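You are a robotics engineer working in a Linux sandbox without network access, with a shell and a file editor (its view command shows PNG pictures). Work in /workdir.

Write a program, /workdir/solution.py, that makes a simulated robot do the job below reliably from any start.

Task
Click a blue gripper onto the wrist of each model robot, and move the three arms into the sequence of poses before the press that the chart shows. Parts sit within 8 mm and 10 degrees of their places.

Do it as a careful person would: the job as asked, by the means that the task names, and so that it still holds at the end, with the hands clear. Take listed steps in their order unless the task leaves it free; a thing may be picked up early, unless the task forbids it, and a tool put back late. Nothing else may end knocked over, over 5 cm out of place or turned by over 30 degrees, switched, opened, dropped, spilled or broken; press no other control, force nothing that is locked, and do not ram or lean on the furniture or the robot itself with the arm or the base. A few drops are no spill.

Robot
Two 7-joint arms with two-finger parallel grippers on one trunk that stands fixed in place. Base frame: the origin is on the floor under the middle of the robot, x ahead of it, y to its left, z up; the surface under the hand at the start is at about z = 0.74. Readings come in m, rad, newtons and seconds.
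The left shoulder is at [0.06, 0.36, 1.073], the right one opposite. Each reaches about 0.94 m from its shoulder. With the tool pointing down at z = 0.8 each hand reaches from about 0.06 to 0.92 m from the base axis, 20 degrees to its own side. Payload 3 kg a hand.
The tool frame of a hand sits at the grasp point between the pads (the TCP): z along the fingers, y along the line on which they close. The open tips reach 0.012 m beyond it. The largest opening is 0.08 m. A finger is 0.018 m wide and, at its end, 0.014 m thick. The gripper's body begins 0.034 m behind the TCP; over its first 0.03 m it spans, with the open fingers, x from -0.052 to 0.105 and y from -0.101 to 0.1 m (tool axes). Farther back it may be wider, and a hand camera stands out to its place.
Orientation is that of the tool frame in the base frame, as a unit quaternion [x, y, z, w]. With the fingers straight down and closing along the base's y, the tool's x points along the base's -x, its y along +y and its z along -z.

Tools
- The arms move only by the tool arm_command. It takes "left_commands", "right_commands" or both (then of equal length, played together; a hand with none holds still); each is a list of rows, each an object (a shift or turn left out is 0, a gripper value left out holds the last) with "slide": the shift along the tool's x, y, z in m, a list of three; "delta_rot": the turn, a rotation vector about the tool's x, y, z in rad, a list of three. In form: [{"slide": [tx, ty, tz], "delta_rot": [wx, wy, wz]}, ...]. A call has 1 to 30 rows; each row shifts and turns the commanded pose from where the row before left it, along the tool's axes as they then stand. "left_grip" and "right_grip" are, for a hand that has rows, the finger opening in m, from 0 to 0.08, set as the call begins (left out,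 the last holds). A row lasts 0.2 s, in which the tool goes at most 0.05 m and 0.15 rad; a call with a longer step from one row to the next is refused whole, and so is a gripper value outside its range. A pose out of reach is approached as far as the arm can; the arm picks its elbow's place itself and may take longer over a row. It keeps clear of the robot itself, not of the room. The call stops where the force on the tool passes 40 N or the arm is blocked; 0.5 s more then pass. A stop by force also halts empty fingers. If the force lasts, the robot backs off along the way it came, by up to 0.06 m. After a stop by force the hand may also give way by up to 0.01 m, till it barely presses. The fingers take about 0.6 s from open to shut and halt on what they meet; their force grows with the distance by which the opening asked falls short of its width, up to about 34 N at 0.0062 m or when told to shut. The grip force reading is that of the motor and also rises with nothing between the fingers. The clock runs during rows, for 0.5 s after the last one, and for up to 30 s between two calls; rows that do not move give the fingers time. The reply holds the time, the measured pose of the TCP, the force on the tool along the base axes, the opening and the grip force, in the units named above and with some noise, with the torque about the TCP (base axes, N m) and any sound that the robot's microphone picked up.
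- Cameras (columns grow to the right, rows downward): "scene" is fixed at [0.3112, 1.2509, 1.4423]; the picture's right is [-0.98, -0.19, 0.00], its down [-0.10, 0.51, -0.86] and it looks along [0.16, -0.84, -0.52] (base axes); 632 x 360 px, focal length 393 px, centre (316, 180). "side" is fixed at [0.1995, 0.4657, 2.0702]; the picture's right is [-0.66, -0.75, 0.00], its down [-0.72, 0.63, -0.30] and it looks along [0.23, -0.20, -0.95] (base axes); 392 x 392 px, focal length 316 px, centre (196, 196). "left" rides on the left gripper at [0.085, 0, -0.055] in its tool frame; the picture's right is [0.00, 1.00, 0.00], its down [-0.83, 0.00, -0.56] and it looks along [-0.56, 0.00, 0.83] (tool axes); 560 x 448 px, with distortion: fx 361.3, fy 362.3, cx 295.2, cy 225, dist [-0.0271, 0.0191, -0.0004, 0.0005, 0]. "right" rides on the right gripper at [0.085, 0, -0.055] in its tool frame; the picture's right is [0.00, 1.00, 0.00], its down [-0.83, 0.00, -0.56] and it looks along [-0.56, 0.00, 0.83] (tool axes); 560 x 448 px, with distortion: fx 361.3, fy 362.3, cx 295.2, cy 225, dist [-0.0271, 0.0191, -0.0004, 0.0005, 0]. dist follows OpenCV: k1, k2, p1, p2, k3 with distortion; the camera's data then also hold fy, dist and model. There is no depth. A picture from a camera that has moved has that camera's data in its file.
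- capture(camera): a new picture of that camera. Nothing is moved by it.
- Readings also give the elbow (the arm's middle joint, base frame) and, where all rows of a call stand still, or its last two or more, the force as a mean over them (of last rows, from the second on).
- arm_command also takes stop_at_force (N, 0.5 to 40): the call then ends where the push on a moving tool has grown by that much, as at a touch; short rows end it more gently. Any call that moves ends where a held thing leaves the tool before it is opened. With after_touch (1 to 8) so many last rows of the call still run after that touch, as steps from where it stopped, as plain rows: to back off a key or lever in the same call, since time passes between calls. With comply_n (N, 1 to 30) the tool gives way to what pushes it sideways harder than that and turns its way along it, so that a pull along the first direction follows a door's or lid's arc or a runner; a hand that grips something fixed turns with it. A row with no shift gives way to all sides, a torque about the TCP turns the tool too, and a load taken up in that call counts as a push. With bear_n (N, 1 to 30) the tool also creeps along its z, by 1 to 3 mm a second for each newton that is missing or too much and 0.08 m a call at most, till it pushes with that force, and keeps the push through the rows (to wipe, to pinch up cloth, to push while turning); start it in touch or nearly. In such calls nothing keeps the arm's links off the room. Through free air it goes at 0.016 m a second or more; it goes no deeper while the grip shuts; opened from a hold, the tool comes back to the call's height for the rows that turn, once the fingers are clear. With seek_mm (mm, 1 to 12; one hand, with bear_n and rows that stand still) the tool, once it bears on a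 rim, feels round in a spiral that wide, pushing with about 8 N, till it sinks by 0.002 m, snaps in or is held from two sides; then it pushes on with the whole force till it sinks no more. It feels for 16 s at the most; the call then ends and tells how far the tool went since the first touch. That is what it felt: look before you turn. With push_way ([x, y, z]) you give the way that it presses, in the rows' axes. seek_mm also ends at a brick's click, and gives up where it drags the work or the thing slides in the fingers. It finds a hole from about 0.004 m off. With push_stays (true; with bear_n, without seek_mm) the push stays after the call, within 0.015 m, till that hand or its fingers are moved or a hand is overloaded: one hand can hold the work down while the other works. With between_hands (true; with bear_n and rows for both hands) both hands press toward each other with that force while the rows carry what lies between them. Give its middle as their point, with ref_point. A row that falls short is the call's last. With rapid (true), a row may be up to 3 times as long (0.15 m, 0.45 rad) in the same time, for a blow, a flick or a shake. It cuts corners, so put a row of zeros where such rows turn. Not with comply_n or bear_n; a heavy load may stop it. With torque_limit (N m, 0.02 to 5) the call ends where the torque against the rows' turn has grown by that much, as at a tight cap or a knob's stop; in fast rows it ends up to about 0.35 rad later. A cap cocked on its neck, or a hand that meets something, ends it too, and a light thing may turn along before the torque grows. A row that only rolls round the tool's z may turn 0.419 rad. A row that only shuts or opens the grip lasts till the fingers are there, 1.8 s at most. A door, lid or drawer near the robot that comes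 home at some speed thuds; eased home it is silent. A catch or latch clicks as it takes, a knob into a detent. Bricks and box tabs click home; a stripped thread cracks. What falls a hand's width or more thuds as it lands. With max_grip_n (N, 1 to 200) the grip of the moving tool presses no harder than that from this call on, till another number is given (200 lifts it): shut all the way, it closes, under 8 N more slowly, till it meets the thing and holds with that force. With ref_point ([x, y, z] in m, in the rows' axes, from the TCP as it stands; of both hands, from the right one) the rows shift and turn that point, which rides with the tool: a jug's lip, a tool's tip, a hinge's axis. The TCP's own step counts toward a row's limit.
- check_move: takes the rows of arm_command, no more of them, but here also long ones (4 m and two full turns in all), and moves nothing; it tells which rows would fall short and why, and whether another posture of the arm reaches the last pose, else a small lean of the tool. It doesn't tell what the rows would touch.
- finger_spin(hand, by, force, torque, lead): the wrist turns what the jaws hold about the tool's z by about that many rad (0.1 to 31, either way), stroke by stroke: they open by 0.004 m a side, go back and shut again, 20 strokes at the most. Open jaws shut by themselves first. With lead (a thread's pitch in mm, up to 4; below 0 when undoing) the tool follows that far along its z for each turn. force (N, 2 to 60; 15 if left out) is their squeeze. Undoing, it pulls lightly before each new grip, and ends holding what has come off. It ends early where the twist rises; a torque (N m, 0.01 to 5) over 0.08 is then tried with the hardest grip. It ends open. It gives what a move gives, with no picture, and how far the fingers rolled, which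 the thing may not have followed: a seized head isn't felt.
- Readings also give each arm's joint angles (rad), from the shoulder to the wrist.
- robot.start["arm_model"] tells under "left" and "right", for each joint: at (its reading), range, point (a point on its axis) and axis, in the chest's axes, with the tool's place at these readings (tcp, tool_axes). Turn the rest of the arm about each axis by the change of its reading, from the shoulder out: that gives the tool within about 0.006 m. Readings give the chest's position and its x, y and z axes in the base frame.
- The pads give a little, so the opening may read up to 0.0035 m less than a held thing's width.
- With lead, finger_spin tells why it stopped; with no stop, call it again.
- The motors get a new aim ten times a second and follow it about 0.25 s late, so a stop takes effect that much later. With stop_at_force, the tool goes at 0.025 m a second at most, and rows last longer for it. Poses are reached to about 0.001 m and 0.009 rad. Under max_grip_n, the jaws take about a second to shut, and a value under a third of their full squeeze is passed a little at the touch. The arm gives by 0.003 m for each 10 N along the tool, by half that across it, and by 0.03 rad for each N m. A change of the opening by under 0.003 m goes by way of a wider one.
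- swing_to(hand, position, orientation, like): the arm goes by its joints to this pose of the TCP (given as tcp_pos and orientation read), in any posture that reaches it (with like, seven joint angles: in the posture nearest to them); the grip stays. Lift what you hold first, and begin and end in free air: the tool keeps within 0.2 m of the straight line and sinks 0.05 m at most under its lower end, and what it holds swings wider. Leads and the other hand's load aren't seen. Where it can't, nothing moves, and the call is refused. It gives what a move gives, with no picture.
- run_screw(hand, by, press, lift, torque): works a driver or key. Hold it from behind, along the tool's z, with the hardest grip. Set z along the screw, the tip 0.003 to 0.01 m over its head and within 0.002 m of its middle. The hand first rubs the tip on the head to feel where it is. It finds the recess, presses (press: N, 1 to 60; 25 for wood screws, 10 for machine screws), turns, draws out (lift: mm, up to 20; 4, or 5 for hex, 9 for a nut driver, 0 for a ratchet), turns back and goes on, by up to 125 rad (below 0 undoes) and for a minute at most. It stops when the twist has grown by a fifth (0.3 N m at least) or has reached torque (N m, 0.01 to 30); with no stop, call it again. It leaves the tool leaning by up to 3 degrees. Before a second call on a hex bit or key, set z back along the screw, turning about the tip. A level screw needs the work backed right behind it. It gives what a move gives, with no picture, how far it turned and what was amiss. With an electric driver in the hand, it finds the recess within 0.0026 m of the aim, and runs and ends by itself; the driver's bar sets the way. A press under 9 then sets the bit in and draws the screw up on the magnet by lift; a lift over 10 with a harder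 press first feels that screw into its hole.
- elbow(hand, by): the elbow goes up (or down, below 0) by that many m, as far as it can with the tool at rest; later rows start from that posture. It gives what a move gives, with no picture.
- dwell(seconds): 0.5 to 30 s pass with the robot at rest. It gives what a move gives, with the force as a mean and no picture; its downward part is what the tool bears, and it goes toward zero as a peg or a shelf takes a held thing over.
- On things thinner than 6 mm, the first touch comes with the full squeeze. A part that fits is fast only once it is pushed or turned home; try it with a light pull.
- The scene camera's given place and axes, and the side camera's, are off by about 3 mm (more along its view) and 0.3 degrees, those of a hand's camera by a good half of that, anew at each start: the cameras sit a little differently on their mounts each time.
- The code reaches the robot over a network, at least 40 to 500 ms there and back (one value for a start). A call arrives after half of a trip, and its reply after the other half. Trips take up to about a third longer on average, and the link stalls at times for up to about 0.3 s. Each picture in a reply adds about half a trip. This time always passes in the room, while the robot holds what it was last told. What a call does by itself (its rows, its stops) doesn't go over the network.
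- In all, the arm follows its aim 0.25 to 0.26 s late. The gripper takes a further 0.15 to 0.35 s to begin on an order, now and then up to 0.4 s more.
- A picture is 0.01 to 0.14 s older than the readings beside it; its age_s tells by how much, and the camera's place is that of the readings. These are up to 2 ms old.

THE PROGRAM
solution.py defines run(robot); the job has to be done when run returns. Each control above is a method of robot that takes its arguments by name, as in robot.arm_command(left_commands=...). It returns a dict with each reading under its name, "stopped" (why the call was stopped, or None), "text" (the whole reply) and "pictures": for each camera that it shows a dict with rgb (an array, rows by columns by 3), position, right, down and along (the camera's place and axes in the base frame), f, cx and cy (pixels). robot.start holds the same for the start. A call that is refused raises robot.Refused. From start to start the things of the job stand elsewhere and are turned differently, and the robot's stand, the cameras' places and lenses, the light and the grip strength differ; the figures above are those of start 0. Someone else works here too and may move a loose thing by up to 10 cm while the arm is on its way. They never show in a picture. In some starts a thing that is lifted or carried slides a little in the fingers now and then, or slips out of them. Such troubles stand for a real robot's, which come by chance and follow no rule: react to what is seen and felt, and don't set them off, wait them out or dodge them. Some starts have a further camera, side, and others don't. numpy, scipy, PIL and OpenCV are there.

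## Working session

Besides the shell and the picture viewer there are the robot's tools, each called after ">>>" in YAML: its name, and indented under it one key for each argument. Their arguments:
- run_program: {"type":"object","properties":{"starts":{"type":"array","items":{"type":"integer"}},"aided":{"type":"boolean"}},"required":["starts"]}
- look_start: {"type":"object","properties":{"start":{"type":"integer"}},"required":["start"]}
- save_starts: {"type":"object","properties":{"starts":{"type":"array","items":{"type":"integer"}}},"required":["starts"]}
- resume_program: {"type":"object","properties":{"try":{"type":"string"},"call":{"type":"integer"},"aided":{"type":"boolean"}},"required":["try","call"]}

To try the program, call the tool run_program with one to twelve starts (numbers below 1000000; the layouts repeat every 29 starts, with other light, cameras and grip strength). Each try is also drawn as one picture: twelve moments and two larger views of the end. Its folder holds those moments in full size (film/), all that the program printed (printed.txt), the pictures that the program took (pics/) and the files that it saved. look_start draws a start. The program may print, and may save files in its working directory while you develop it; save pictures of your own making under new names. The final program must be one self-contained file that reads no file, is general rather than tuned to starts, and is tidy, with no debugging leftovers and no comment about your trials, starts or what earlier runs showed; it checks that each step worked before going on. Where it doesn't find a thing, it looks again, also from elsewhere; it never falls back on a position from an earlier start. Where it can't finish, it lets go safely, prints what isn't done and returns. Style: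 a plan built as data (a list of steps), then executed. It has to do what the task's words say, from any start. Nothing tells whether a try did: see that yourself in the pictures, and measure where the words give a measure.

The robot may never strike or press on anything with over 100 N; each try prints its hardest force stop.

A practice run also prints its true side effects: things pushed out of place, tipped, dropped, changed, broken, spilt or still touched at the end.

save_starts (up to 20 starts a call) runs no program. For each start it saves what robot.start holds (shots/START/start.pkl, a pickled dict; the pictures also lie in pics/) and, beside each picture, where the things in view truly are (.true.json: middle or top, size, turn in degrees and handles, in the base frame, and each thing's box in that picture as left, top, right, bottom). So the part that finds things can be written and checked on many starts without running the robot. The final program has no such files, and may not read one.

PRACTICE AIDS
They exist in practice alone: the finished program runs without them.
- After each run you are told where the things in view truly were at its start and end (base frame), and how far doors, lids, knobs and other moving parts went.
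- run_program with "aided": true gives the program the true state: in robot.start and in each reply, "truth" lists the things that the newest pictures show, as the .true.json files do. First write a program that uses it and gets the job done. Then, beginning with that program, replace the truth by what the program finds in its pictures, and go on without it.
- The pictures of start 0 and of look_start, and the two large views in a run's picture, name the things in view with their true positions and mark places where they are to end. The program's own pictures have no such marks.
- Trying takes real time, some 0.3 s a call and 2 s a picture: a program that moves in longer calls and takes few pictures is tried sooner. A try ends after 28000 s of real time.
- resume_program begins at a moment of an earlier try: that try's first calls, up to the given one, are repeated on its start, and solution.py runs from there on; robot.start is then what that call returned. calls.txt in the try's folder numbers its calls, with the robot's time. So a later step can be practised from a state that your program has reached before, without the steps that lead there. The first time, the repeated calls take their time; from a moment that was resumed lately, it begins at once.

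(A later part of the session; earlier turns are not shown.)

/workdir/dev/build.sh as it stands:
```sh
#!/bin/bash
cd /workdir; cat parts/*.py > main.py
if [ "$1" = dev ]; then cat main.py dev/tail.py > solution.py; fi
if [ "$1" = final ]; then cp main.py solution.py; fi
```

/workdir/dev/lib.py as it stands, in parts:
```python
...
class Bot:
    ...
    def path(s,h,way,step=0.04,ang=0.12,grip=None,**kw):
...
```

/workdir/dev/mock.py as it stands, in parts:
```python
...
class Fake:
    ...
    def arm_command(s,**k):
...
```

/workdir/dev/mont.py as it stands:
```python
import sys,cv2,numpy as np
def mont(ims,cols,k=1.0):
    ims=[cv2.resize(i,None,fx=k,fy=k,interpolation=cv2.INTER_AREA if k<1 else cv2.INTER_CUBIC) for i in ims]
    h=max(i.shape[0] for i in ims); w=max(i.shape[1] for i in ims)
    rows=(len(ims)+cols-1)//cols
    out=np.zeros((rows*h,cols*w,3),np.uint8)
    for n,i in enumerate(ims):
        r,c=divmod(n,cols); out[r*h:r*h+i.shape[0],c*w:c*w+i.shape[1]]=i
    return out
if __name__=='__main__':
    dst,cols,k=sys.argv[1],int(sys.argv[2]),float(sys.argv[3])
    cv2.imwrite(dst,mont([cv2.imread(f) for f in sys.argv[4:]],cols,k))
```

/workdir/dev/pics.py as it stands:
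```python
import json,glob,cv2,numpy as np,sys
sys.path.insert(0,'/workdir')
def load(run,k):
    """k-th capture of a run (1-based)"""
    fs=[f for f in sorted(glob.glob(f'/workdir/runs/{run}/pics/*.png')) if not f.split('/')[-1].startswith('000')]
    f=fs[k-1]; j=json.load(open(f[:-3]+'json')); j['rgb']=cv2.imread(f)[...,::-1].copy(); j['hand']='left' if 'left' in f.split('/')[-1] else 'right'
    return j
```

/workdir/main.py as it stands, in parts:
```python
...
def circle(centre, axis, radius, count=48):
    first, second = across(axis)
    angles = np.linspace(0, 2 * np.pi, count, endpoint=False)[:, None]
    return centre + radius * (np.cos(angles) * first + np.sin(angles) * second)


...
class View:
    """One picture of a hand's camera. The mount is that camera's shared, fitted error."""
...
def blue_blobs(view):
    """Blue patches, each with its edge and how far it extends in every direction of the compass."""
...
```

View /workdir/v/f.png

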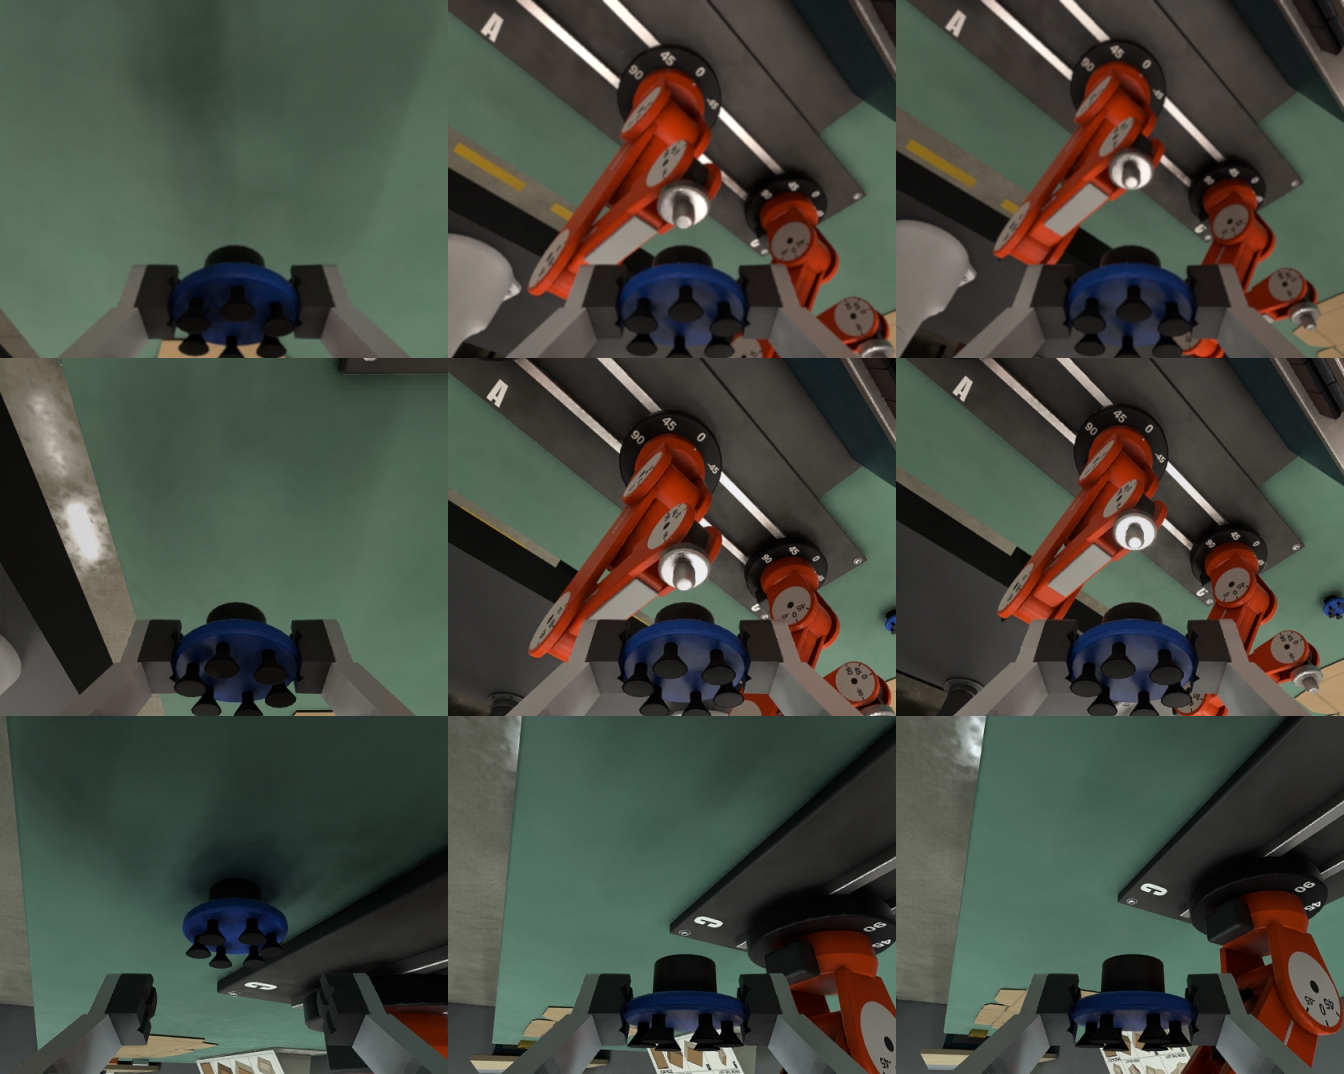

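```bash
cd /workdir; dev/build.sh; cat > dev/t_fail.py <<'E'
import sys; sys.path.insert(0,'/workdir/dev')
from pics import *; from mont import mont
from main import *
import main
ims=[]
for run,ks in (('013_start25',(17,18)),('013_start28',(18,19)),('013_start8',(23,24))):
    for k in ks:
        p=load(run,k); v=View(p,p['hand'],np.zeros(6))
        im=p['rgb'][...,::-1].copy()
        bl=blue_blobs(v); b=max(bl,key=lambda b:b.area)
        x0,y0=200,285
        c=cv2.resize(np.clip(im[y0:448,x0:x0+200]*1.8,0,255).astype(np.uint8),None,fx=3,fy=3,interpolation=cv2.INTER_CUBIC)
        for bb in bl:
          for e in bb.edge: cv2.circle(c,(int((e[0]-x0+.5)*3),int((e[1]-y0+.5)*3)),1,(0,255,255),-1)
        ims.append(c)
        print(run,k,[(b.area,b.middle.round()) for b in bl], p['rgb'][400,295],p['rgb'][340,295])
cv2.imwrite('v/f.png',mont(ims,2,1))
E
python3 dev/t_fail.py; cat dev/t_shape.py | head -50; cat runs/013_start25/pics/*18*left*.json | head -40
```

```text
013_start25 17 [(np.int64(8014), array([293., 380.]))] [18 16 17] [19 33 66]
013_start25 18 [(np.int64(5529), array([292., 372.])), (np.int64(412), array([287., 407.]))] [29 26 26] [24 44 92]
013_start28 18 [(np.int64(172), array([554., 330.])), (np.int64(4423), array([297., 371.])), (np.int64(388), array([309., 403.])), (np.int64(90), array([262., 403.]))] [44 50 71] [29 49 97]
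013_start28 19 [(np.int64(405), array([548., 311.])), (np.int64(4189), array([297., 371.])), (np.int64(387), array([308., 402.])), (np.int64(66), array([262., 403.]))] [44 48 70] [29 49 96]
013_start8 23 [(np.int64(3655), array([295., 369.])), (np.int64(106), array([278., 384.]))] [201 207 197] [3 4 5]
013_start8 24 [(np.int64(3711), array([295., 369.])), (np.int64(141), array([278., 383.]))] [160 157 138] [5 6 6]
import sys,pickle,time; sys.path.insert(0,'.'); sys.path.insert(0,'dev')
import main as M
from main import *
from pics import load
from mont import mont
np.set_printoptions(precision=2,suppress=True,linewidth=200)
def edge_points(view):
    b=max(blue_blobs(view),key=lambda b:b.area)
    x0,y0=np.maximum((b.middle-110).astype(int),0); w=np.s_[y0:y0+220,x0:x0+220]
    fine=cv2.resize(view.blueness[w],None,fx=4,fy=4,interpolation=cv2.INTER_LINEAR)
    m=(fine>0.3*np.median(view.blueness[w][view.blue[w]])).astype(np.uint8)
    C=[c for c in cv2.findContours(m,cv2.RETR_LIST,cv2.CHAIN_APPROX_NONE)[0] if len(c)>60]
    P=(np.vstack(C)[:,0]+.5)/4-.5+(x0,y0); return P[::max(1,len(P)//300)]
RING=circle(np.zeros(3),UP,1,32); N=circle(np.zeros(3),UP,1,48)[:,:2]
def shapes(d):
    lo,hi,bev,ring,lip,lipr,stemr,neck,lipt=d/1000
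    def solid(c,*prof): return np.vstack([RING*r+(c[0],c[1],z) for z,r in prof])
    disc=solid((0,0),(lo,0.02-bev),(lo+bev,0.02),(hi-bev,0.02),(hi,0.02-bev))
    cups=[]
    for c in circle(np.zeros(3),UP,ring,6): cups+=[solid(c,(hi,stemr),(neck,stemr),(neck,stemr)),solid(c,(neck,stemr),(lip-lipt,lipr),(lip,lipr))]
    return disc,np.array(cups)
def sdf(v,P,pose,d,bias):
    disc,cups=shapes(d); PN=P@N.T
    a=(PN-(v.project(pose.at(disc))@N.T).max(0)).max(-1)
    b=(PN[None]-(v.project(pose.at(cups))@N.T).max(1)[:,None]).max(-1).min(0)
    return np.maximum(a-bias[0],-b-bias[1])
D=[]
mounts={'left':np.zeros(6),'right':np.zeros(6)}
PP=[load('011_start0',k) for k in range(1,9)]; V=[View(p,p['hand'],mounts[p['hand']]) for p in PP]
cell,S=fit_cell(V,np.r_[0.45,0.215,0],{n:FOLDED for n in 'ABC'},mounts); print({h:m*1000 for h,m in mounts.items()})
for k,c in ((9,(0.602,-0.107,0.754)),(10,(0.602,-0.107,0.754)),(11,(0.602,-0.1047,0.794))):
    p=load('011_start0',k); D.append((View(p,'left',mounts['left']),np.array(c),p))
for n,c in [('pre',(0.602,-0.107,0.754)),('at',(0.602,-0.107,0.754)),('over',(0.469,0.015,0.979)),('after',(0.47,0.015,0.962))]:
    p=pickle.load(open(f'runs/006_start0/{n}.pkl','rb')); D.append((View(p,'right',mounts['right']),np.array(c),p))
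PTS=[edge_points(v) for v,c,p in D]
d0=np.array([-0.5,5,1,13.8,12,4.6,1.8,7.5,0.3])
def pose(c,x): return Pose(c+x[:3]/1000,Rotation.from_rotvec(np.radians([x[3],x[4],0])).as_matrix()@turn('z',x[5]))
X=[[0,0,0,0,0,50]]*len(D)
W=[1,1,0,1,1,0,1]
def res(z):
    d=z[:9].copy(); out=[]
    for i,((v,c,p),P) in enumerate(zip(D,PTS)):
        x=z[11+6*i:17+6*i]; f=sdf(v,P,pose(c,x),d,z[9:11]); out+=[f/np.sqrt(1+np.abs(f)/0.7),x[3:5]*(1+3*W[i]),x[:3]*W[i]*np.array([3,3,3])]
    return np.concatenate(out)
X=np.array(X,float); X[2,5]=-9; X[[3,5],5]=-9.7
r=least_squares(res,np.r_[d0,0,0,np.ravel(X)],max_nfev=30); print('lo,hi,bev,ring,lip,lipr,stemr,neck,lipt',r.x[:9],'bias',r.x[9:11],np.median(np.abs(r.fun))); print(r.x[11:].reshape(-1,6))
ims=[]
for i,((v,c,p),P) in enumerate(zip(D,PTS)):
    if i not in (1,2,5): continue
    im=np.clip(cv2.resize(p['rgb'][...,::-1],None,fx=3,fy=3,interpolation=cv2.INTER_CUBIC)*1.8,0,255).astype(np.uint8)cat: 'runs/013_start25/pics/*18*left*.json': No such file or directory
```

View /workdir/v/f.png

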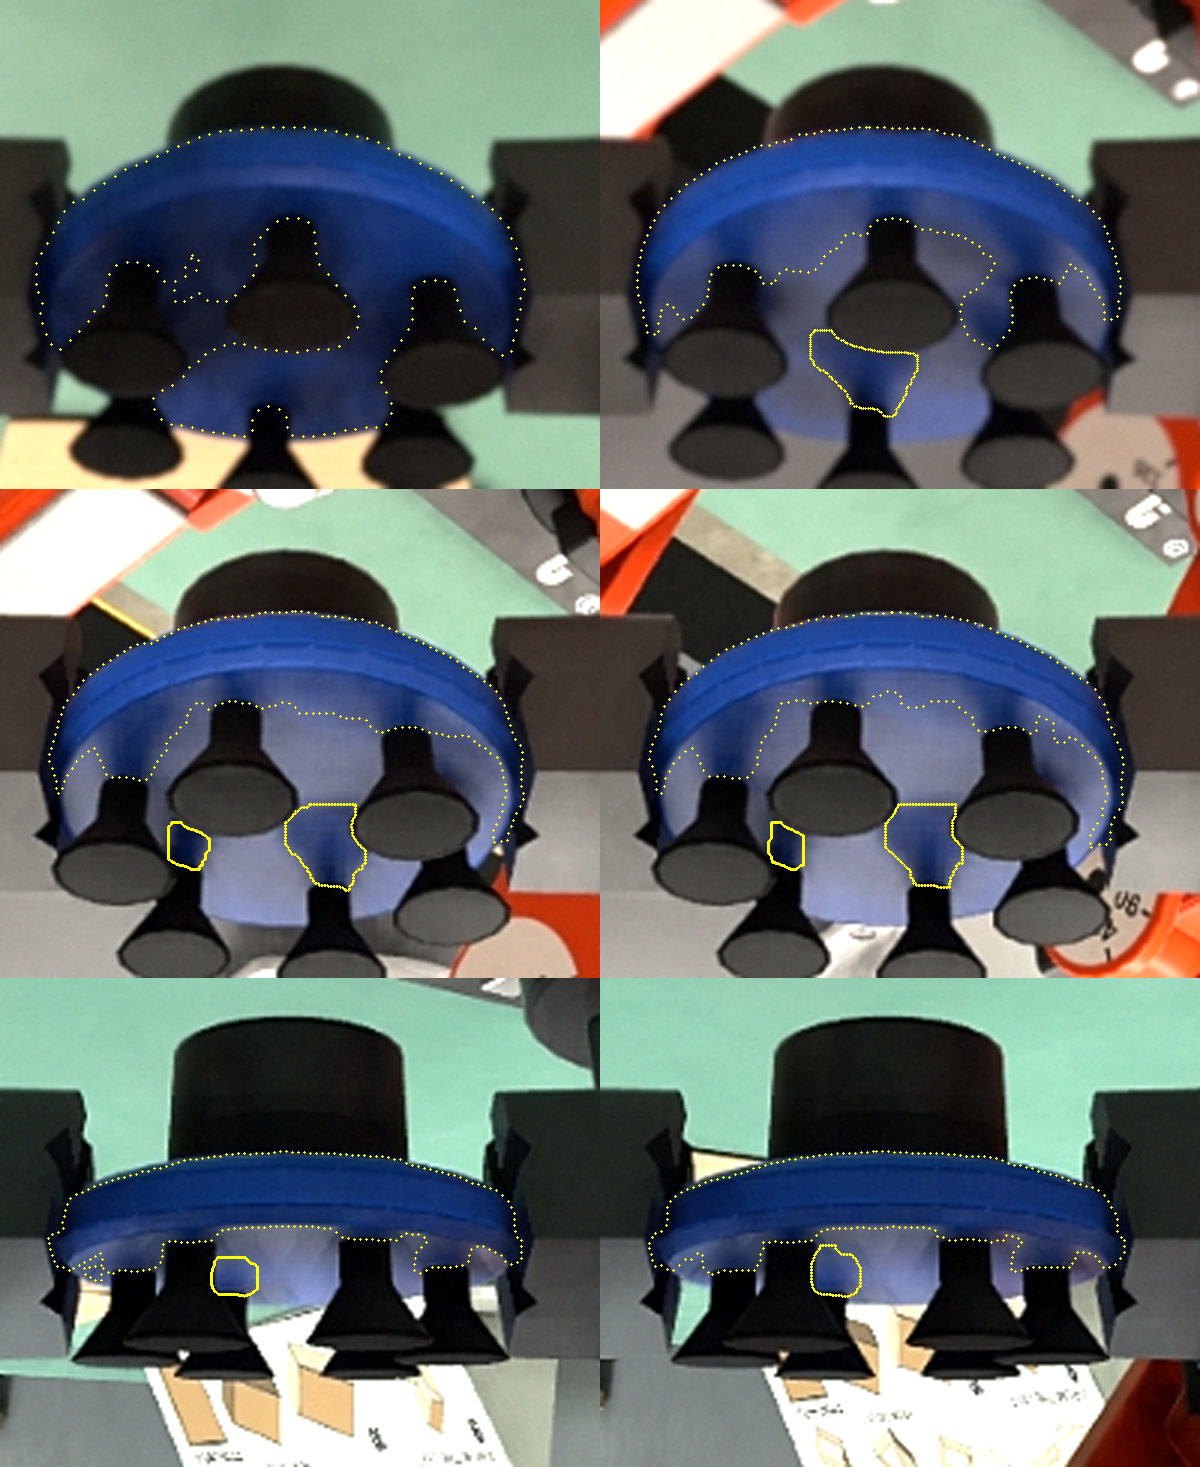

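```bash
cd /workdir; cat > dev/t_mask.py <<'E'
import sys,re; sys.path.insert(0,'/workdir/dev')
from pics import *; from mont import mont
from main import *
ims=[]
for run,ks in (('013_start25',(18,)),('013_start28',(18,)),('013_start8',(23,22)),('013_start1',(11,)),('013_start3',(12,)),('013_start6',(12,)),('013_start22',(12,)),('013_start11',(12,))):
    for k in ks:
        p=load(run,k)
        r,g,b=cv2.split(cv2.GaussianBlur(p['rgb'].astype(np.float32),(0,0),0.8))
        ch=(b-np.maximum(g,r)); rel=ch/(b+8)
        x0,y0=160,200 if k==22 else 250
        w=np.s_[y0:448,x0:x0+270]
        a=cv2.applyColorMap(np.clip(rel[w]*400+60,0,255).astype(np.uint8),cv2.COLORMAP_TURBO)
        ims+=[a[:198]]
        print(run,k,'finger',p['rgb'][420:440,140:150].reshape(-1,3).mean(0))
cv2.imwrite('v/f.png',mont(ims,3,1.6))
E
python3 dev/t_mask.py
```

```text
013_start25 18 finger [92.6   85.045 80.83 ]
013_start28 18 finger [107.165 100.345  94.685]
013_start8 23 finger [74.1  72.24 70.73]
013_start8 22 finger [102.485  86.34   67.835]
013_start1 11 finger [76.68  74.725 69.7  ]
013_start3 12 finger [ 89.41  120.715 106.1  ]
013_start6 12 finger [113.195 111.37  107.835]
013_start22 12 finger [101.275  97.37   95.09 ]
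013_start11 12 finger [98.885 97.44  99.41 ]
```

View /workdir/v/f.png

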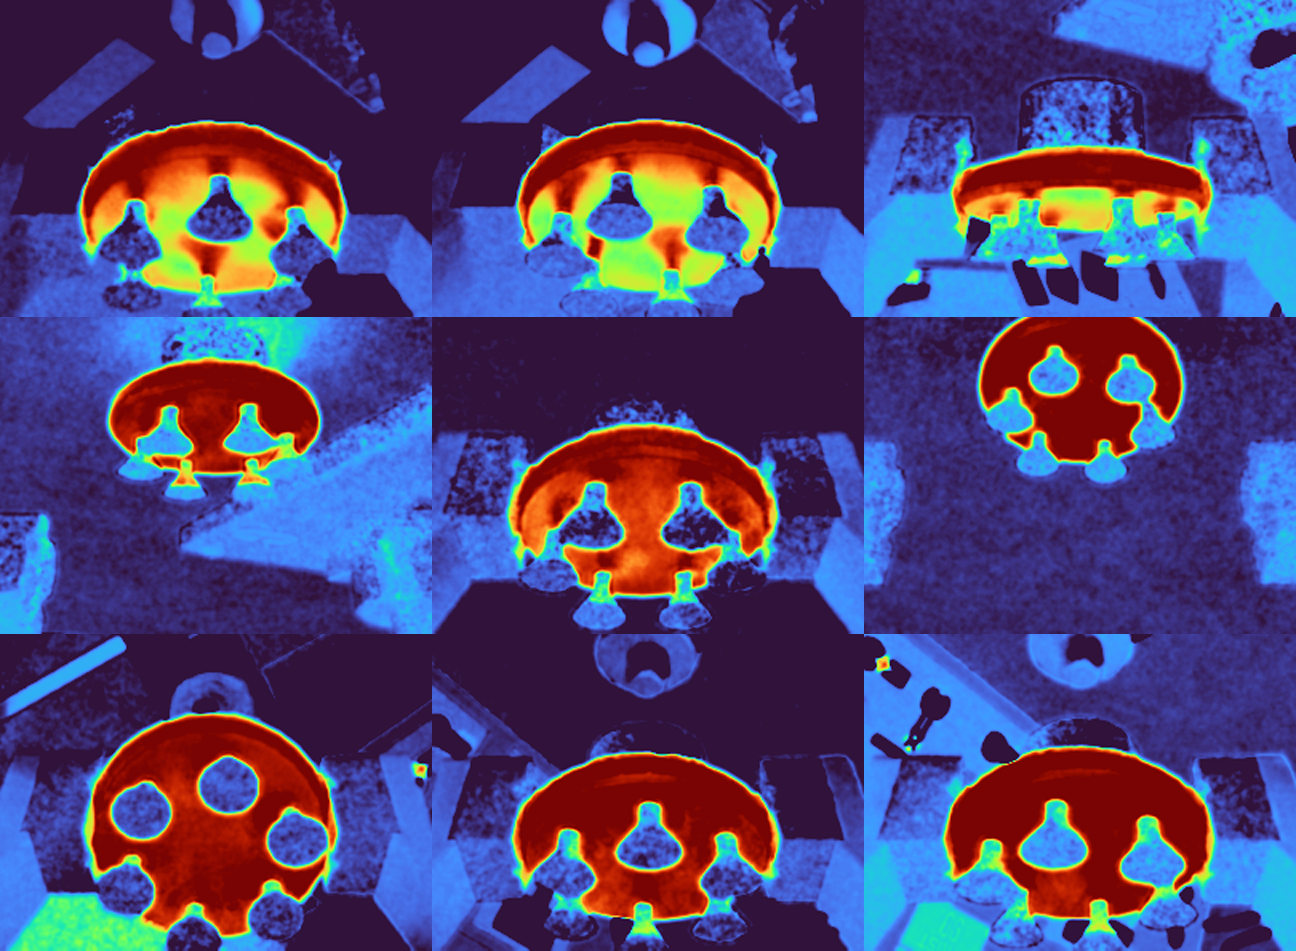

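```bash
cd /workdir; cp -r parts parts_v1; cp main.py dev/main_v1.py; cat runs/013_start11/log.txt | cut -c1-220 | head -70; ls runs/013_start11/pics | head -20; cat $(ls runs/013_start11/pics/*.json | sed -n 12p)
```

```text
[32 t48] cell [0.5999 0.2153 0.    ] yaw -0.10 loose [array([ 0.7615, -0.0832,  0.7565]), array([ 0.7548, -0.1771,  0.7565]), array([ 0.4821, -0.1797,  0.7565])] [('left', array([ 0.6,  0.1,  4. , -2. ,  0.8,  1.4])), ('
[39 t61] see pic 9 est-true [0.2 0.1 0. ] tilt 0
[41 t65] see pic 10 est-true [ 0.1 -0.4  0.1] tilt 0
[47 t74]    left 1 rows [ 0.4825 -0.1822  0.7565] F [0.2 0.4 0.8] o 0.0388  
[48 t76] picked left
[49 t76] in hand pic 11 left [-0.   0.   0.6] tilt 0.4 est-true [-0.3 -0.6 -0.9] tilt 0
[55 t86] in hand pic 12 left [ 0.8 -0.  -0.1] tilt 0.1 est-true [-0.7 -0.7  0.1] tilt 0
[59 t93]    left 10 rows [0.6211 0.4151 0.9643] F [-1.7 -4.5  6.7] o 0.0379  ['heard: snap']
[61 t98] clicked A left
[66 t108] swing left like off 0.14 []
[69 t109] measure A pic 14 [  0.3 -44.7 135.  -89.9] [0.2, -44.7, 135.0, -89.9]
[69 t109] picked None
[77 t134] see pic 15 est-true [-1.4  1.4 -0. ] tilt 0
[79 t137] see pic 16 est-true [-1.9  1.2 -0.1] tilt 0
[83 t144]    right 1 rows [ 0.7609 -0.0817  0.7563] F [-0.4  0.1  0.4] o 0.0384  
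[84 t146] picked right
[85 t146] in hand pic 17 right [-4.1  0.   2.7] tilt 0.3 est-true [ 1.7 -0.4 -3.2] tilt 0
[91 t157] in hand pic 18 right [-2.   0.   0.7] tilt -0.4 est-true [ 0.5 -0.3 -0.9] tilt 1
[95 t160] in hand pic 19 right [-2.4  0.   0.8] tilt -0.3 est-true [-0.4  0.2 -1.4] tilt 0
[99 t168]    right 10 rows [ 0.4486 -0.047   0.7565] F [-0.4 -0.3  1.6] o 0.0383 stopped in row 10 (right hand): the force on the tool changed by as much as was asked; the commanded pose now  
[101 t172] put down right
[109 t187] see pic 20 est-true [-0.2  0.2 -0. ] tilt 0
[111 t191] see pic 21 est-true [-0.   0.3  0. ] tilt 0
[116 t198]    left 1 rows [ 0.4498 -0.0445  0.7562] F [ 0.9 -0.3  0. ] o 0.0382  
[117 t201]    left 7 rows [ 0.4502 -0.0434  0.8374] F [ 0.3  0.2 -0.7] o 0.0001 stopped in row 7 (left hand): the held thing left the tool; the commanded pose is now the measured one ['heard: thud, thud']
[117 t201] TROUBLE in pick the left hand did not arrive (stopped in row 7 (left hand): the held thing left the tool; the commanded pose is now the measured one)
[118 t202]    left 1 rows [ 0.4502 -0.0434  0.8374] F [-0.2 -0.3 -0.2] o 0.0001  
[153 t260] picked None
[160 t276] see pic 30 est-true [-1.3  0.6 -0. ] tilt 0
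[162 t279] see pic 31 est-true [-1.6  0.7 -0.2] tilt 0
[168 t288]    right 1 rows [ 0.7539 -0.1758  0.7559] F [ 0.  -0.1 -0.7] o 0.0386  
[169 t290] picked right
[170 t290] in hand pic 32 right [-3.3  0.   1.4] tilt 0.1 est-true [ 0.8 -0.3 -2.2] tilt 0
[176 t299] in hand pic 33 right [-2.3  0.   0.6] tilt -0.0 est-true [ 0.6  0.7 -1.5] tilt 1
[182 t304] in hand pic 34 right [-2.4  0.   0.3] tilt 0.1 est-true [ 0.7  0.4 -1. ] tilt 0
[186 t307] in hand pic 35 right [-2.2  0.   0.3] tilt -0.1 est-true [ 0.2  0.1 -0.7] tilt 0
[190 t314]    right 10 rows [ 0.4487 -0.0463  0.7559] F [ 0.4 -0.2 -0.4] o 0.0379 stopped in row 10 (right hand): the force on the tool changed by as much as was asked; the commanded pose now  
[192 t318] put down right
[200 t335] see pic 36 est-true [0.2 0.7 0. ] tilt 0
[202 t338] see pic 37 est-true [ 0.1  0.8 -0. ] tilt 0
[210 t349]    left 1 rows [ 0.4508 -0.045   0.757 ] F [-0.5 -0.3  0.4] o 0.0382  
[211 t352] picked left
[212 t352] in hand pic 38 left [0.2 0.  0.6] tilt 0.2 est-true [ 0.1 -0.6 -0.4] tilt 0
[214 t355]    left 20 rows [ 0.4569 -0.0309  1.0202] F [0.6 1.3 0. ] o 0.0 stopped in row 9 (left hand): the held thing left the tool; the commanded pose is now the measured one ['heard: thud, thud, thud']
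[214 t355] TROUBLE in click_on the left hand did not arrive (stopped in row 9 (left hand): the held thing left the tool; the commanded pose is now the measured one)
[215 t356]    left 1 rows [ 0.4558 -0.0326  1.0205] F [ 0.4  0.  -0.2] o 0.0  
[425 t690] end cpu 35
000_left.json
000_left.png
000_right.json
000_right.png
000_scene.json
000_scene.png
000_side.json
000_side.png
006_left.json
006_left.png
012_right.json
012_right.png
016_right.json
016_right.png
020_right.json
020_right.png
023_right.json
023_right.png
032_left.json
032_left.png
{"position": [0.566, 0.2354, 1.1668], "right": [-0.9382, 0.3461, -0.0008], "down": [0.2858, 0.776, 0.5623], "along": [0.1952, 0.5273, -0.8269], "f": 361.3, "cx": 295.2, "cy": 225.0, "fy": 362.3, "dist": [-0.0271, 0.0191, -0.0004, 0.0005, 0], "model": "radial", "age_s": 0.023}
```

```bash
cd /workdir; grep -l "left the tool" runs/*/log.txt; for r in 012_start0 013_start1; do grep -B3 -A6 "left the tool" runs/$r/log.txt | cut -c1-200 | head -30; done; ls runs/013_start11/film; grep -n "^11[5-8]\|^21[2-5]" runs/013_start11/calls.txt | cut -c1-300
```

```text
runs/012_start0/log.txt
runs/013_start1/log.txt
runs/013_start11/log.txt
[46 t66]    left 1 rows [ 0.6015 -0.1072  0.7561] F [-0.7 -0.4  0.1] o 0.0383  
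[47 t68] picked left
[48 t68] in hand pic 11 left [ 0.1  0.  -0.3] tilt -0.6 est-true [-0.1  0.4 -0.5] tilt 0
[49 t72]    left 14 rows [ 0.6013 -0.1087  1.1828] F [ 0.6 -0.5 -0.1] o 0.0 stopped in row 14 (left hand): the held thing left the tool; the commanded pose is now the measured one ['heard: thud']
[49 t72] TROUBLE in click_on the left hand did not arrive (stopped in row 14 (left hand): the held thing left the tool; the commanded pose is now the measured one)
[50 t73]    left 1 rows [ 0.6011 -0.1087  1.1825] F [ 0.5 -0.2  1. ] o 0.0  
[66 t100] see pic 13 est-true [-0.1  0.2  0. ] tilt 0
[68 t103] see pic 14 est-true [-0.4  0.2  0. ] tilt 0
[75 t112]    left 1 rows [ 0.4351 -0.1431  0.7571] F [ 0.1 -0.6  0.6] o 0.0382  
[76 t114] picked left
[77 t114] in hand pic 15 left [-0.   0.   0.9] tilt -0.0 est-true [-0.7  0.2  0.3] tilt 1
[140 t237]    left 1 rows [0.5803 0.2512 0.757 ] F [-0.7 -0.5 -0.6] o 0.0385  
[141 t240] picked left
[142 t240] in hand pic 26 left [-0.8  0.   0.9] tilt 22.4 est-true [-0.4  0.1 -0.9] tilt 1
[144 t244]    left 14 rows [0.4712 0.2568 1.0168] F [ 0.4 -0.8 -0.9] o 0.0002 stopped in row 14 (left hand): the held thing left the tool; the commanded pose is now the measured one ['heard: thud']
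[144 t244] TROUBLE in click_on the left hand did not arrive (stopped in row 14 (left hand): the held thing left the tool; the commanded pose is now the measured one)
[145 t244]    left 1 rows [0.4708 0.2561 1.0177] F [-0.1  0.3 -0.3] o 0.0002  
[159 t270] see pic 28 est-true [-0.1 -0.1 -0. ] tilt 0
[161 t274] see pic 29 est-true [-0.9 -0.  -0.1] tilt 0
[167 t282]    left 1 rows [ 0.4029 -0.1041  0.7562] F [0.2 1.  0.2] o 0.0386  
[168 t284] picked left
[169 t284] in hand pic 30 left [-1.  0.  0.] tilt -0.4 est-true [ 0.6  0.5 -0.5] tilt 0
00_0s.png
01_26s.png
02_55s.png
03_95s.png
04_130s.png
05_163s.png
06_206s.png
07_260s.png
08_325s.png
09_447s.png
10_558s.png
11_691s.png
115:115 196.5 s arm_command
116:116 198.3 s arm_command
117:117 200.7 s arm_command
118:118 201.6 s arm_command
212:212 351.7 s capture
213:213 352.4 s check_move
214:214 354.9 s arm_command
215:215 355.9 s arm_command
```

View /workdir/runs/013_start11/film.png

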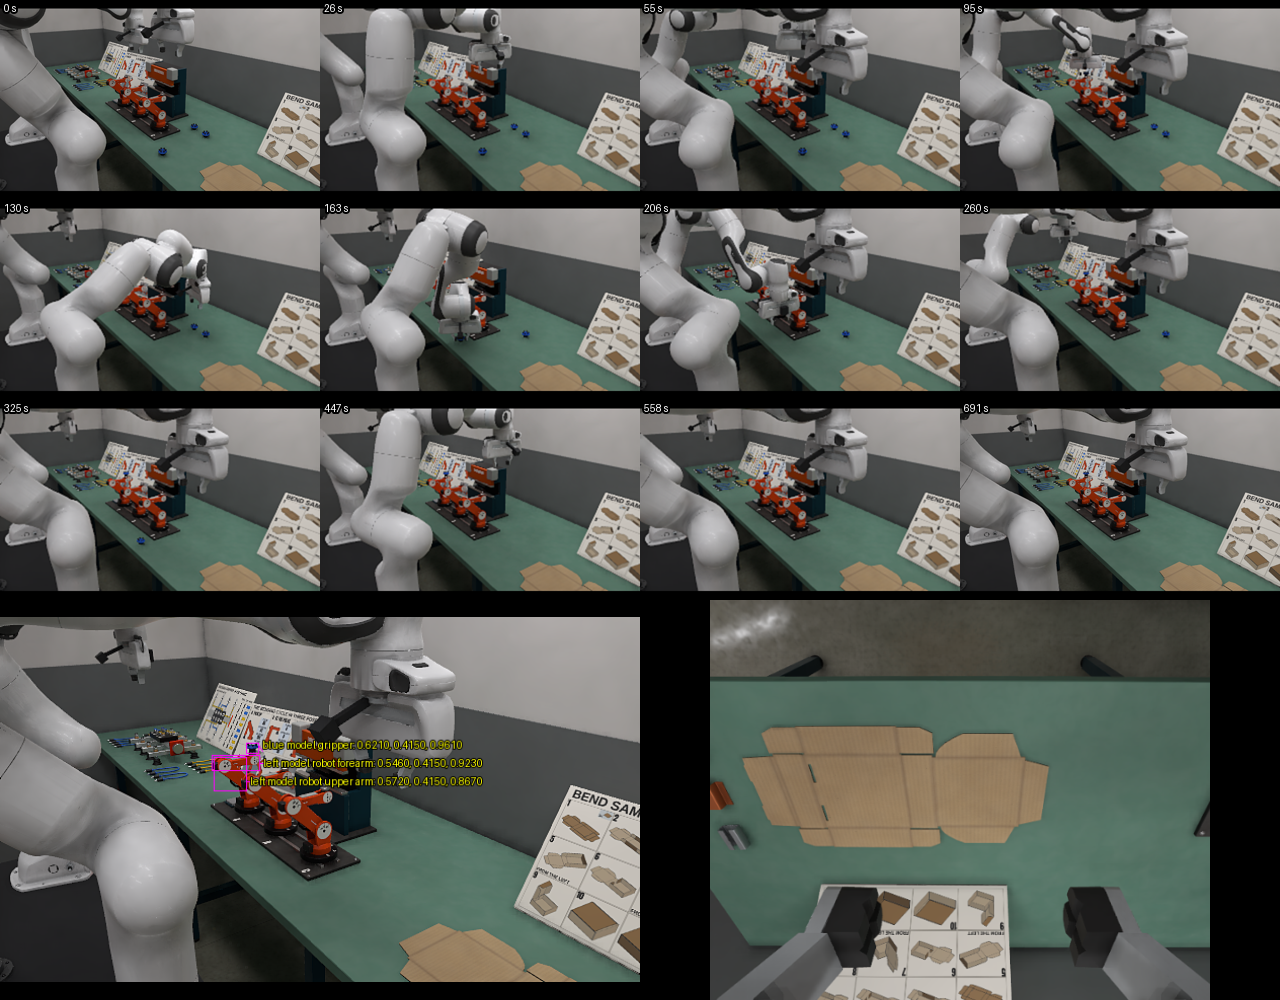

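```bash
cd /workdir; cp solution.py dev/sol_dev_v1.py; cat > solution.py <<'E'
import numpy as np
def show(r,tag):
    print(tag,r.get('clock'),np.round(r['left_tcp_pos'],4),r['left_opening'],r['left_grip_force'],r['stopped'],[l for l in r['text'].split('\n') if 'heard' in l])
    for t in r.get('truth') or []:
        if 'gripper' in t['name']: print('    ',t['centre'],t.get('tilt'))
def run(robot):
    print(robot.start['left_orientation'])
    r=robot.arm_command(left_commands=[{}],left_grip=0); show(r,'shut')
    for k in range(12):
        r=robot.arm_command(left_commands=[{'slide':[0,0,-0.01]}]); show(r,'lift')
        show(robot.capture(camera='left'),'  pic')
        if r['stopped']: break
    show(robot.capture(camera='scene'),'scene')
    robot.dwell(seconds=2)
    show(robot.capture(camera='scene'),'scene')
E
```

```text
(no output)
```

>>> resume_program:
  try: "013_start11"
  call: 115
  aided: true

```text
start 11: the program crashed; ended at 196 s after 3 calls; force stops 0; side effects: tm gripper a is still touched; picture: runs/014_start11/film.png
truly, at the start (base frame, m): blue model gripper middle [0.763, -0.083, 0.753], turned -115.0 degrees; blue model gripper middle [0.482, -0.182, 0.753], turned 22.0 degrees; blue model gripper middle [0.756, -0.177, 0.753], turned -36.0 degrees; middle model robot wrist middle [0.62, 0.215, 0.932], turned to -90.0 degrees (shut -90.0, open 90.0); middle model robot forearm middle [0.545, 0.215, 0.923], turned to 135.0 degrees (shut 45.0, open 135.0); middle model robot upper arm middle [0.571, 0.215, 0.867], turned to -45.0 degrees (shut -45.0, open 45.0); right model robot wrist middle [0.62, 0.015, 0.932], turned to -90.0 degrees (shut -90.0, open 90.0); right model robot forearm middle [0.545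, 0.015, 0.923], turned to 135.0 degrees (shut 45.0, open 135.0); left model robot wrist middle [0.62, 0.415, 0.932], turned to -90.0 degrees (shut -90.0, open 90.0); left model robot forearm middle [0.545, 0.415, 0.923], turned to 135.0 degrees (shut 45.0, open 135.0); right model robot upper arm middle [0.571, 0.015, 0.867], turned to -45.0 degrees (shut -45.0, open 45.0); middle model robot turret middle [0.597, 0.215, 0.8], turned to -0.0 degrees (shut -90.0, open 90.0); left model robot upper arm middle [0.571, 0.415, 0.867], turned to -45.0 degrees (shut -45.0, open 45.0); right model robot turret middle [0.597, 0.015, 0.8], turned to -0.0 degrees (shut -90.0, open 90.0); left model robot turret middle [0.597, 0.415, 0.8], turned to -0.0 degrees (shut -90.0, open 90.0)
truly, at the end (base frame, m): blue model gripper middle [0.45, -0.045, 0.762], turned -41.0 degrees; blue model gripper middle [0.621, 0.415, 0.961], turned 14.0 degrees; blue model gripper middle [0.756, -0.177, 0.753], turned -36.0 degrees; right model robot turret middle [0.597, 0.015, 0.8], turned to -0.0 degrees (shut -90.0, open 90.0); right model robot upper arm middle [0.571, 0.015, 0.867], turned to -45.0 degrees (shut -45.0, open 45.0); right model robot forearm middle [0.545, 0.015, 0.923], turned to 135.0 degrees (shut 45.0, open 135.0); right model robot wrist middle [0.62, 0.015, 0.932], turned to -90.0 degrees (shut -90.0, open 90.0); middle model robot turret middle [0.597, 0.215, 0.8], turned to -0.0 degrees (shut -90.0, open 90.0); middle model robot upper arm middle [0.571, 0.215, 0.867], turned to -45.0 degrees (shut -45.0, open 45.0); middle model robot forearm middle [0.545, 0.215, 0.923], turned to 135.0 degrees (shut 45.0, open 135.0); brown sample box lid flap middle [0.59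, -0.393, 0.741], turned to 0.0 degrees (shut 90.0, open 0.0); brown sample box left lid wing middle [0.496, -0.489, 0.741], turned to 0.0 degrees (shut 90.0, open 0.0)
truly, parts that move: middle model robot wrist turns from -90 (shut) to 90 (open) degrees: -90 at the start, -90 to -90 on the way, -90 at the end; middle model robot forearm turns from 45 (shut) to 135 (open) degrees: 135 at the start, 135 to 135 on the way, 135 at the end; middle model robot upper arm turns from -45 (shut) to 45 (open) degrees: -45 at the start, -45 to -45 on the way, -45 at the end; right model robot wrist turns from -90 (shut) to 90 (open) degrees: -90 at the start, -90 to -90 on the way, -90 at the end; right model robot forearm turns from 45 (shut) to 135 (open) degrees: 135 at the start, 135 to 135 on the way, 135 at the end; left model robot wrist turns from -90 (shut) to 90 (open) degrees: -90 at the start, -90 to -90 on the way, -90 at the end; left model robot forearm turns from 45 (shut) to 135 (open) degrees: 135 at the start, 135 to 135 on the way, 135 at the end; right model robot upper arm turns from -45 (shut) to 45 (open) degrees: -45 at the start, -45 to -45 on the way, -45 at the end
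[0.705, 0.709, -0.002, -0.003]
shut 194.5 [ 0.45   -0.0437  0.7546] 0.0382 20.9 None []
     [0.45, -0.045, 0.753] 0
     [0.621, 0.415, 0.961] 0
     [0.756, -0.177, 0.753] 0
lift 195.4 [ 0.45   -0.0431  0.7643] 0.0382 20.8 None []
     [0.45, -0.045, 0.763] 0
     [0.621, 0.415, 0.961] 0
     [0.756, -0.177, 0.753] 0
Traceback (most recent call last):
  File "solution.py", line 11, in run
    show(robot.capture(camera='left'),'  pic')
    ~~~~^^^^^^^^^^^^^^^^^^^^^^^^^^^^^^^^^^^^^^
  File "solution.py", line 3, in show
    print(tag,r.get('clock'),np.round(r['left_tcp_pos'],4),r['left_opening'],r['left_grip_force'],r['stopped'],[l for l in r['text'].split('\n') if 'heard' in l])
                                      ~^^^^^^^^^^^^^^^^
KeyError: 'left_tcp_pos'
```

```bash
cd /workdir; cat > solution.py <<'E'
import numpy as np
def show(r,tag):
    print(tag,r.get('clock'),r.get('left_tcp_pos'),r.get('left_opening'),r.get('left_grip_force'),(r['stopped'] or '')[:60],[l for l in r['text'].split('\n') if 'heard' in l],[(t['centre'],t.get('tilt')) for t in r.get('truth') or [] if 'gripper' in t['name'] and t['centre'][1]<0.3 and t['centre'][0]<0.7])
def run(robot):
    r=robot.arm_command(left_commands=[{}],left_grip=0); show(r,'shut')
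    for k in range(14):
        r=robot.arm_command(left_commands=[{'slide':[0,0,-0.01]}]); show(r,'lift')
        if r['stopped']: break
    show(robot.capture(camera='left'),'left')
    show(robot.capture(camera='scene'),'scene')
    robot.dwell(seconds=2)
    show(robot.capture(camera='scene'),'scene')
E
```

```text
(no output)
```

>>> resume_program:
  try: "013_start11"
  call: 115
  aided: true

```text
start 11: the program ran to its end; ended at 211 s after 19 calls; force stops 0; side effects: tm gripper a is still touched; picture: runs/015_start11/film.png
truly, at the start (base frame, m): blue model gripper middle [0.763, -0.083, 0.753], turned -115.0 degrees; blue model gripper middle [0.482, -0.182, 0.753], turned 22.0 degrees; blue model gripper middle [0.756, -0.177, 0.753], turned -36.0 degrees; middle model robot wrist middle [0.62, 0.215, 0.932], turned to -90.0 degrees (shut -90.0, open 90.0); middle model robot forearm middle [0.545, 0.215, 0.923], turned to 135.0 degrees (shut 45.0, open 135.0); middle model robot upper arm middle [0.571, 0.215, 0.867], turned to -45.0 degrees (shut -45.0, open 45.0); right model robot wrist middle [0.62, 0.015, 0.932], turned to -90.0 degrees (shut -90.0, open 90.0); right model robot forearm middle [0.545, 0.015, 0.923], turned to 135.0 degrees (shut 45.0, open 135.0); left model robot wrist middle [0.62, 0.415, 0.932], turned to -90.0 degrees (shut -90.0, open 90.0); left model robot forearm middle [0.545, 0.415, 0.923], turned to 135.0 degrees (shut 45.0, open 135.0); right model robot upper arm middle [0.571, 0.015, 0.867], turned to -45.0 degrees (shut -45.0, open 45.0); middle model robot turret middle [0.597, 0.215, 0.8], turned to -0.0 degrees (shut -90.0, open 90.0); left model robot upper arm middle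 [0.571, 0.415, 0.867], turned to -45.0 degrees (shut -45.0, open 45.0); right model robot turret middle [0.597, 0.015, 0.8], turned to -0.0 degrees (shut -90.0, open 90.0); left model robot turret middle [0.597, 0.415, 0.8], turned to -0.0 degrees (shut -90.0, open 90.0)
truly, at the end (base frame, m): blue model gripper middle [0.452, -0.045, 0.892], turned -41.0 degrees; blue model gripper middle [0.621, 0.415, 0.961], turned 14.0 degrees; blue model gripper middle [0.756, -0.177, 0.753], turned -36.0 degrees; right model robot forearm middle [0.545, 0.015, 0.923], turned to 135.0 degrees (shut 45.0, open 135.0); right model robot upper arm middle [0.571, 0.015, 0.867], turned to -45.0 degrees (shut -45.0, open 45.0); right model robot wrist middle [0.62, 0.015, 0.932], turned to -90.0 degrees (shut -90.0, open 90.0); right model robot turret middle [0.597, 0.015, 0.8], turned to -0.0 degrees (shut -90.0, open 90.0); middle model robot forearm middle [0.545, 0.215, 0.923], turned to 135.0 degrees (shut 45.0, open 135.0); middle model robot upper arm middle [0.571, 0.215, 0.867], turned to -45.0 degrees (shut -45.0, open 45.0); middle model robot wrist middle [0.62, 0.215, 0.932], turned to -90.0 degrees (shut -90.0, open 90.0); middle model robot turret middle [0.597, 0.215, 0.8], turned to -0.0 degrees (shut -90.0, open 90.0); brown sample box lid flap middle [0.59, -0.393, 0.741], turned to 0.0 degrees (shut 90.0, open 0.0)
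truly, parts that move: middle model robot wrist turns from -90 (shut) to 90 (open) degrees: -90 at the start, -90 to -90 on the way, -90 at the end; middle model robot forearm turns from 45 (shut) to 135 (open) degrees: 135 at the start, 135 to 135 on the way, 135 at the end; middle model robot upper arm turns from -45 (shut) to 45 (open) degrees: -45 at the start, -45 to -45 on the way, -45 at the end; right model robot wrist turns from -90 (shut) to 90 (open) degrees: -90 at the start, -90 to -90 on the way, -90 at the end; right model robot forearm turns from 45 (shut) to 135 (open) degrees: 135 at the start, 135 to 135 on the way, 135 at the end; left model robot wrist turns from -90 (shut) to 90 (open) degrees: -90 at the start, -90 to -90 on the way, -90 at the end; left model robot forearm turns from 45 (shut) to 135 (open) degrees: 135 at the start, 135 to 135 on the way, 135 at the end; right model robot upper arm turns from -45 (shut) to 45 (open) degrees: -45 at the start, -45 to -45 on the way, -45 at the end
shut 194.5 [0.45, -0.0437, 0.7546] 0.0382 20.9  [] [([0.45, -0.045, 0.753], 0)]
lift 195.4 [0.45, -0.0431, 0.7643] 0.0382 20.8  [] [([0.45, -0.045, 0.763], 0)]
lift 196.3 [0.4499, -0.0431, 0.7742] 0.0382 21.0  [] [([0.45, -0.045, 0.773], 0)]
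lift 197.2 [0.4501, -0.0432, 0.7848] 0.0382 20.9  [] [([0.45, -0.045, 0.783], 0)]
lift 198.1 [0.4507, -0.0421, 0.7952] 0.0382 21.1  [] [([0.451, -0.044, 0.794], 0)]
lift 199.0 [0.4509, -0.0422, 0.8049] 0.0382 21.4  [] [([0.451, -0.044, 0.803], 0)]
lift 199.9 [0.4507, -0.0421, 0.8145] 0.0382 21.5  [] [([0.451, -0.044, 0.813], 0)]
lift 200.8 [0.4514, -0.0426, 0.8247] 0.0382 21.3  [] [([0.451, -0.044, 0.823], 0)]
lift 201.7 [0.4508, -0.0427, 0.8343] 0.0382 21.4  [] [([0.451, -0.044, 0.833], 0)]
lift 202.6 [0.4508, -0.0433, 0.8445] 0.0382 21.3  [] [([0.451, -0.045, 0.843], 0)]
lift 203.5 [0.4512, -0.0427, 0.8545] 0.0382 21.1  [] [([0.451, -0.044, 0.853], 0)]
lift 204.4 [0.4511, -0.0426, 0.8644] 0.0382 20.7  [] [([0.451, -0.044, 0.863], 0)]
lift 205.3 [0.452, -0.0428, 0.874] 0.0382 20.8  [] [([0.452, -0.044, 0.872], 0)]
lift 206.2 [0.4514, -0.0435, 0.8845] 0.0382 21.4  [] [([0.452, -0.045, 0.883], 0)]
lift 207.2 [0.4519, -0.0429, 0.8939] 0.0382 20.9  [] [([0.452, -0.045, 0.892], 0)]
left None None None None  [] [([0.452, -0.045, 0.892], 0)]
scene None None None None  [] [([0.452, -0.045, 0.892], 0)]
scene None None None None  [] [([0.452, -0.045, 0.892], 0)]
```

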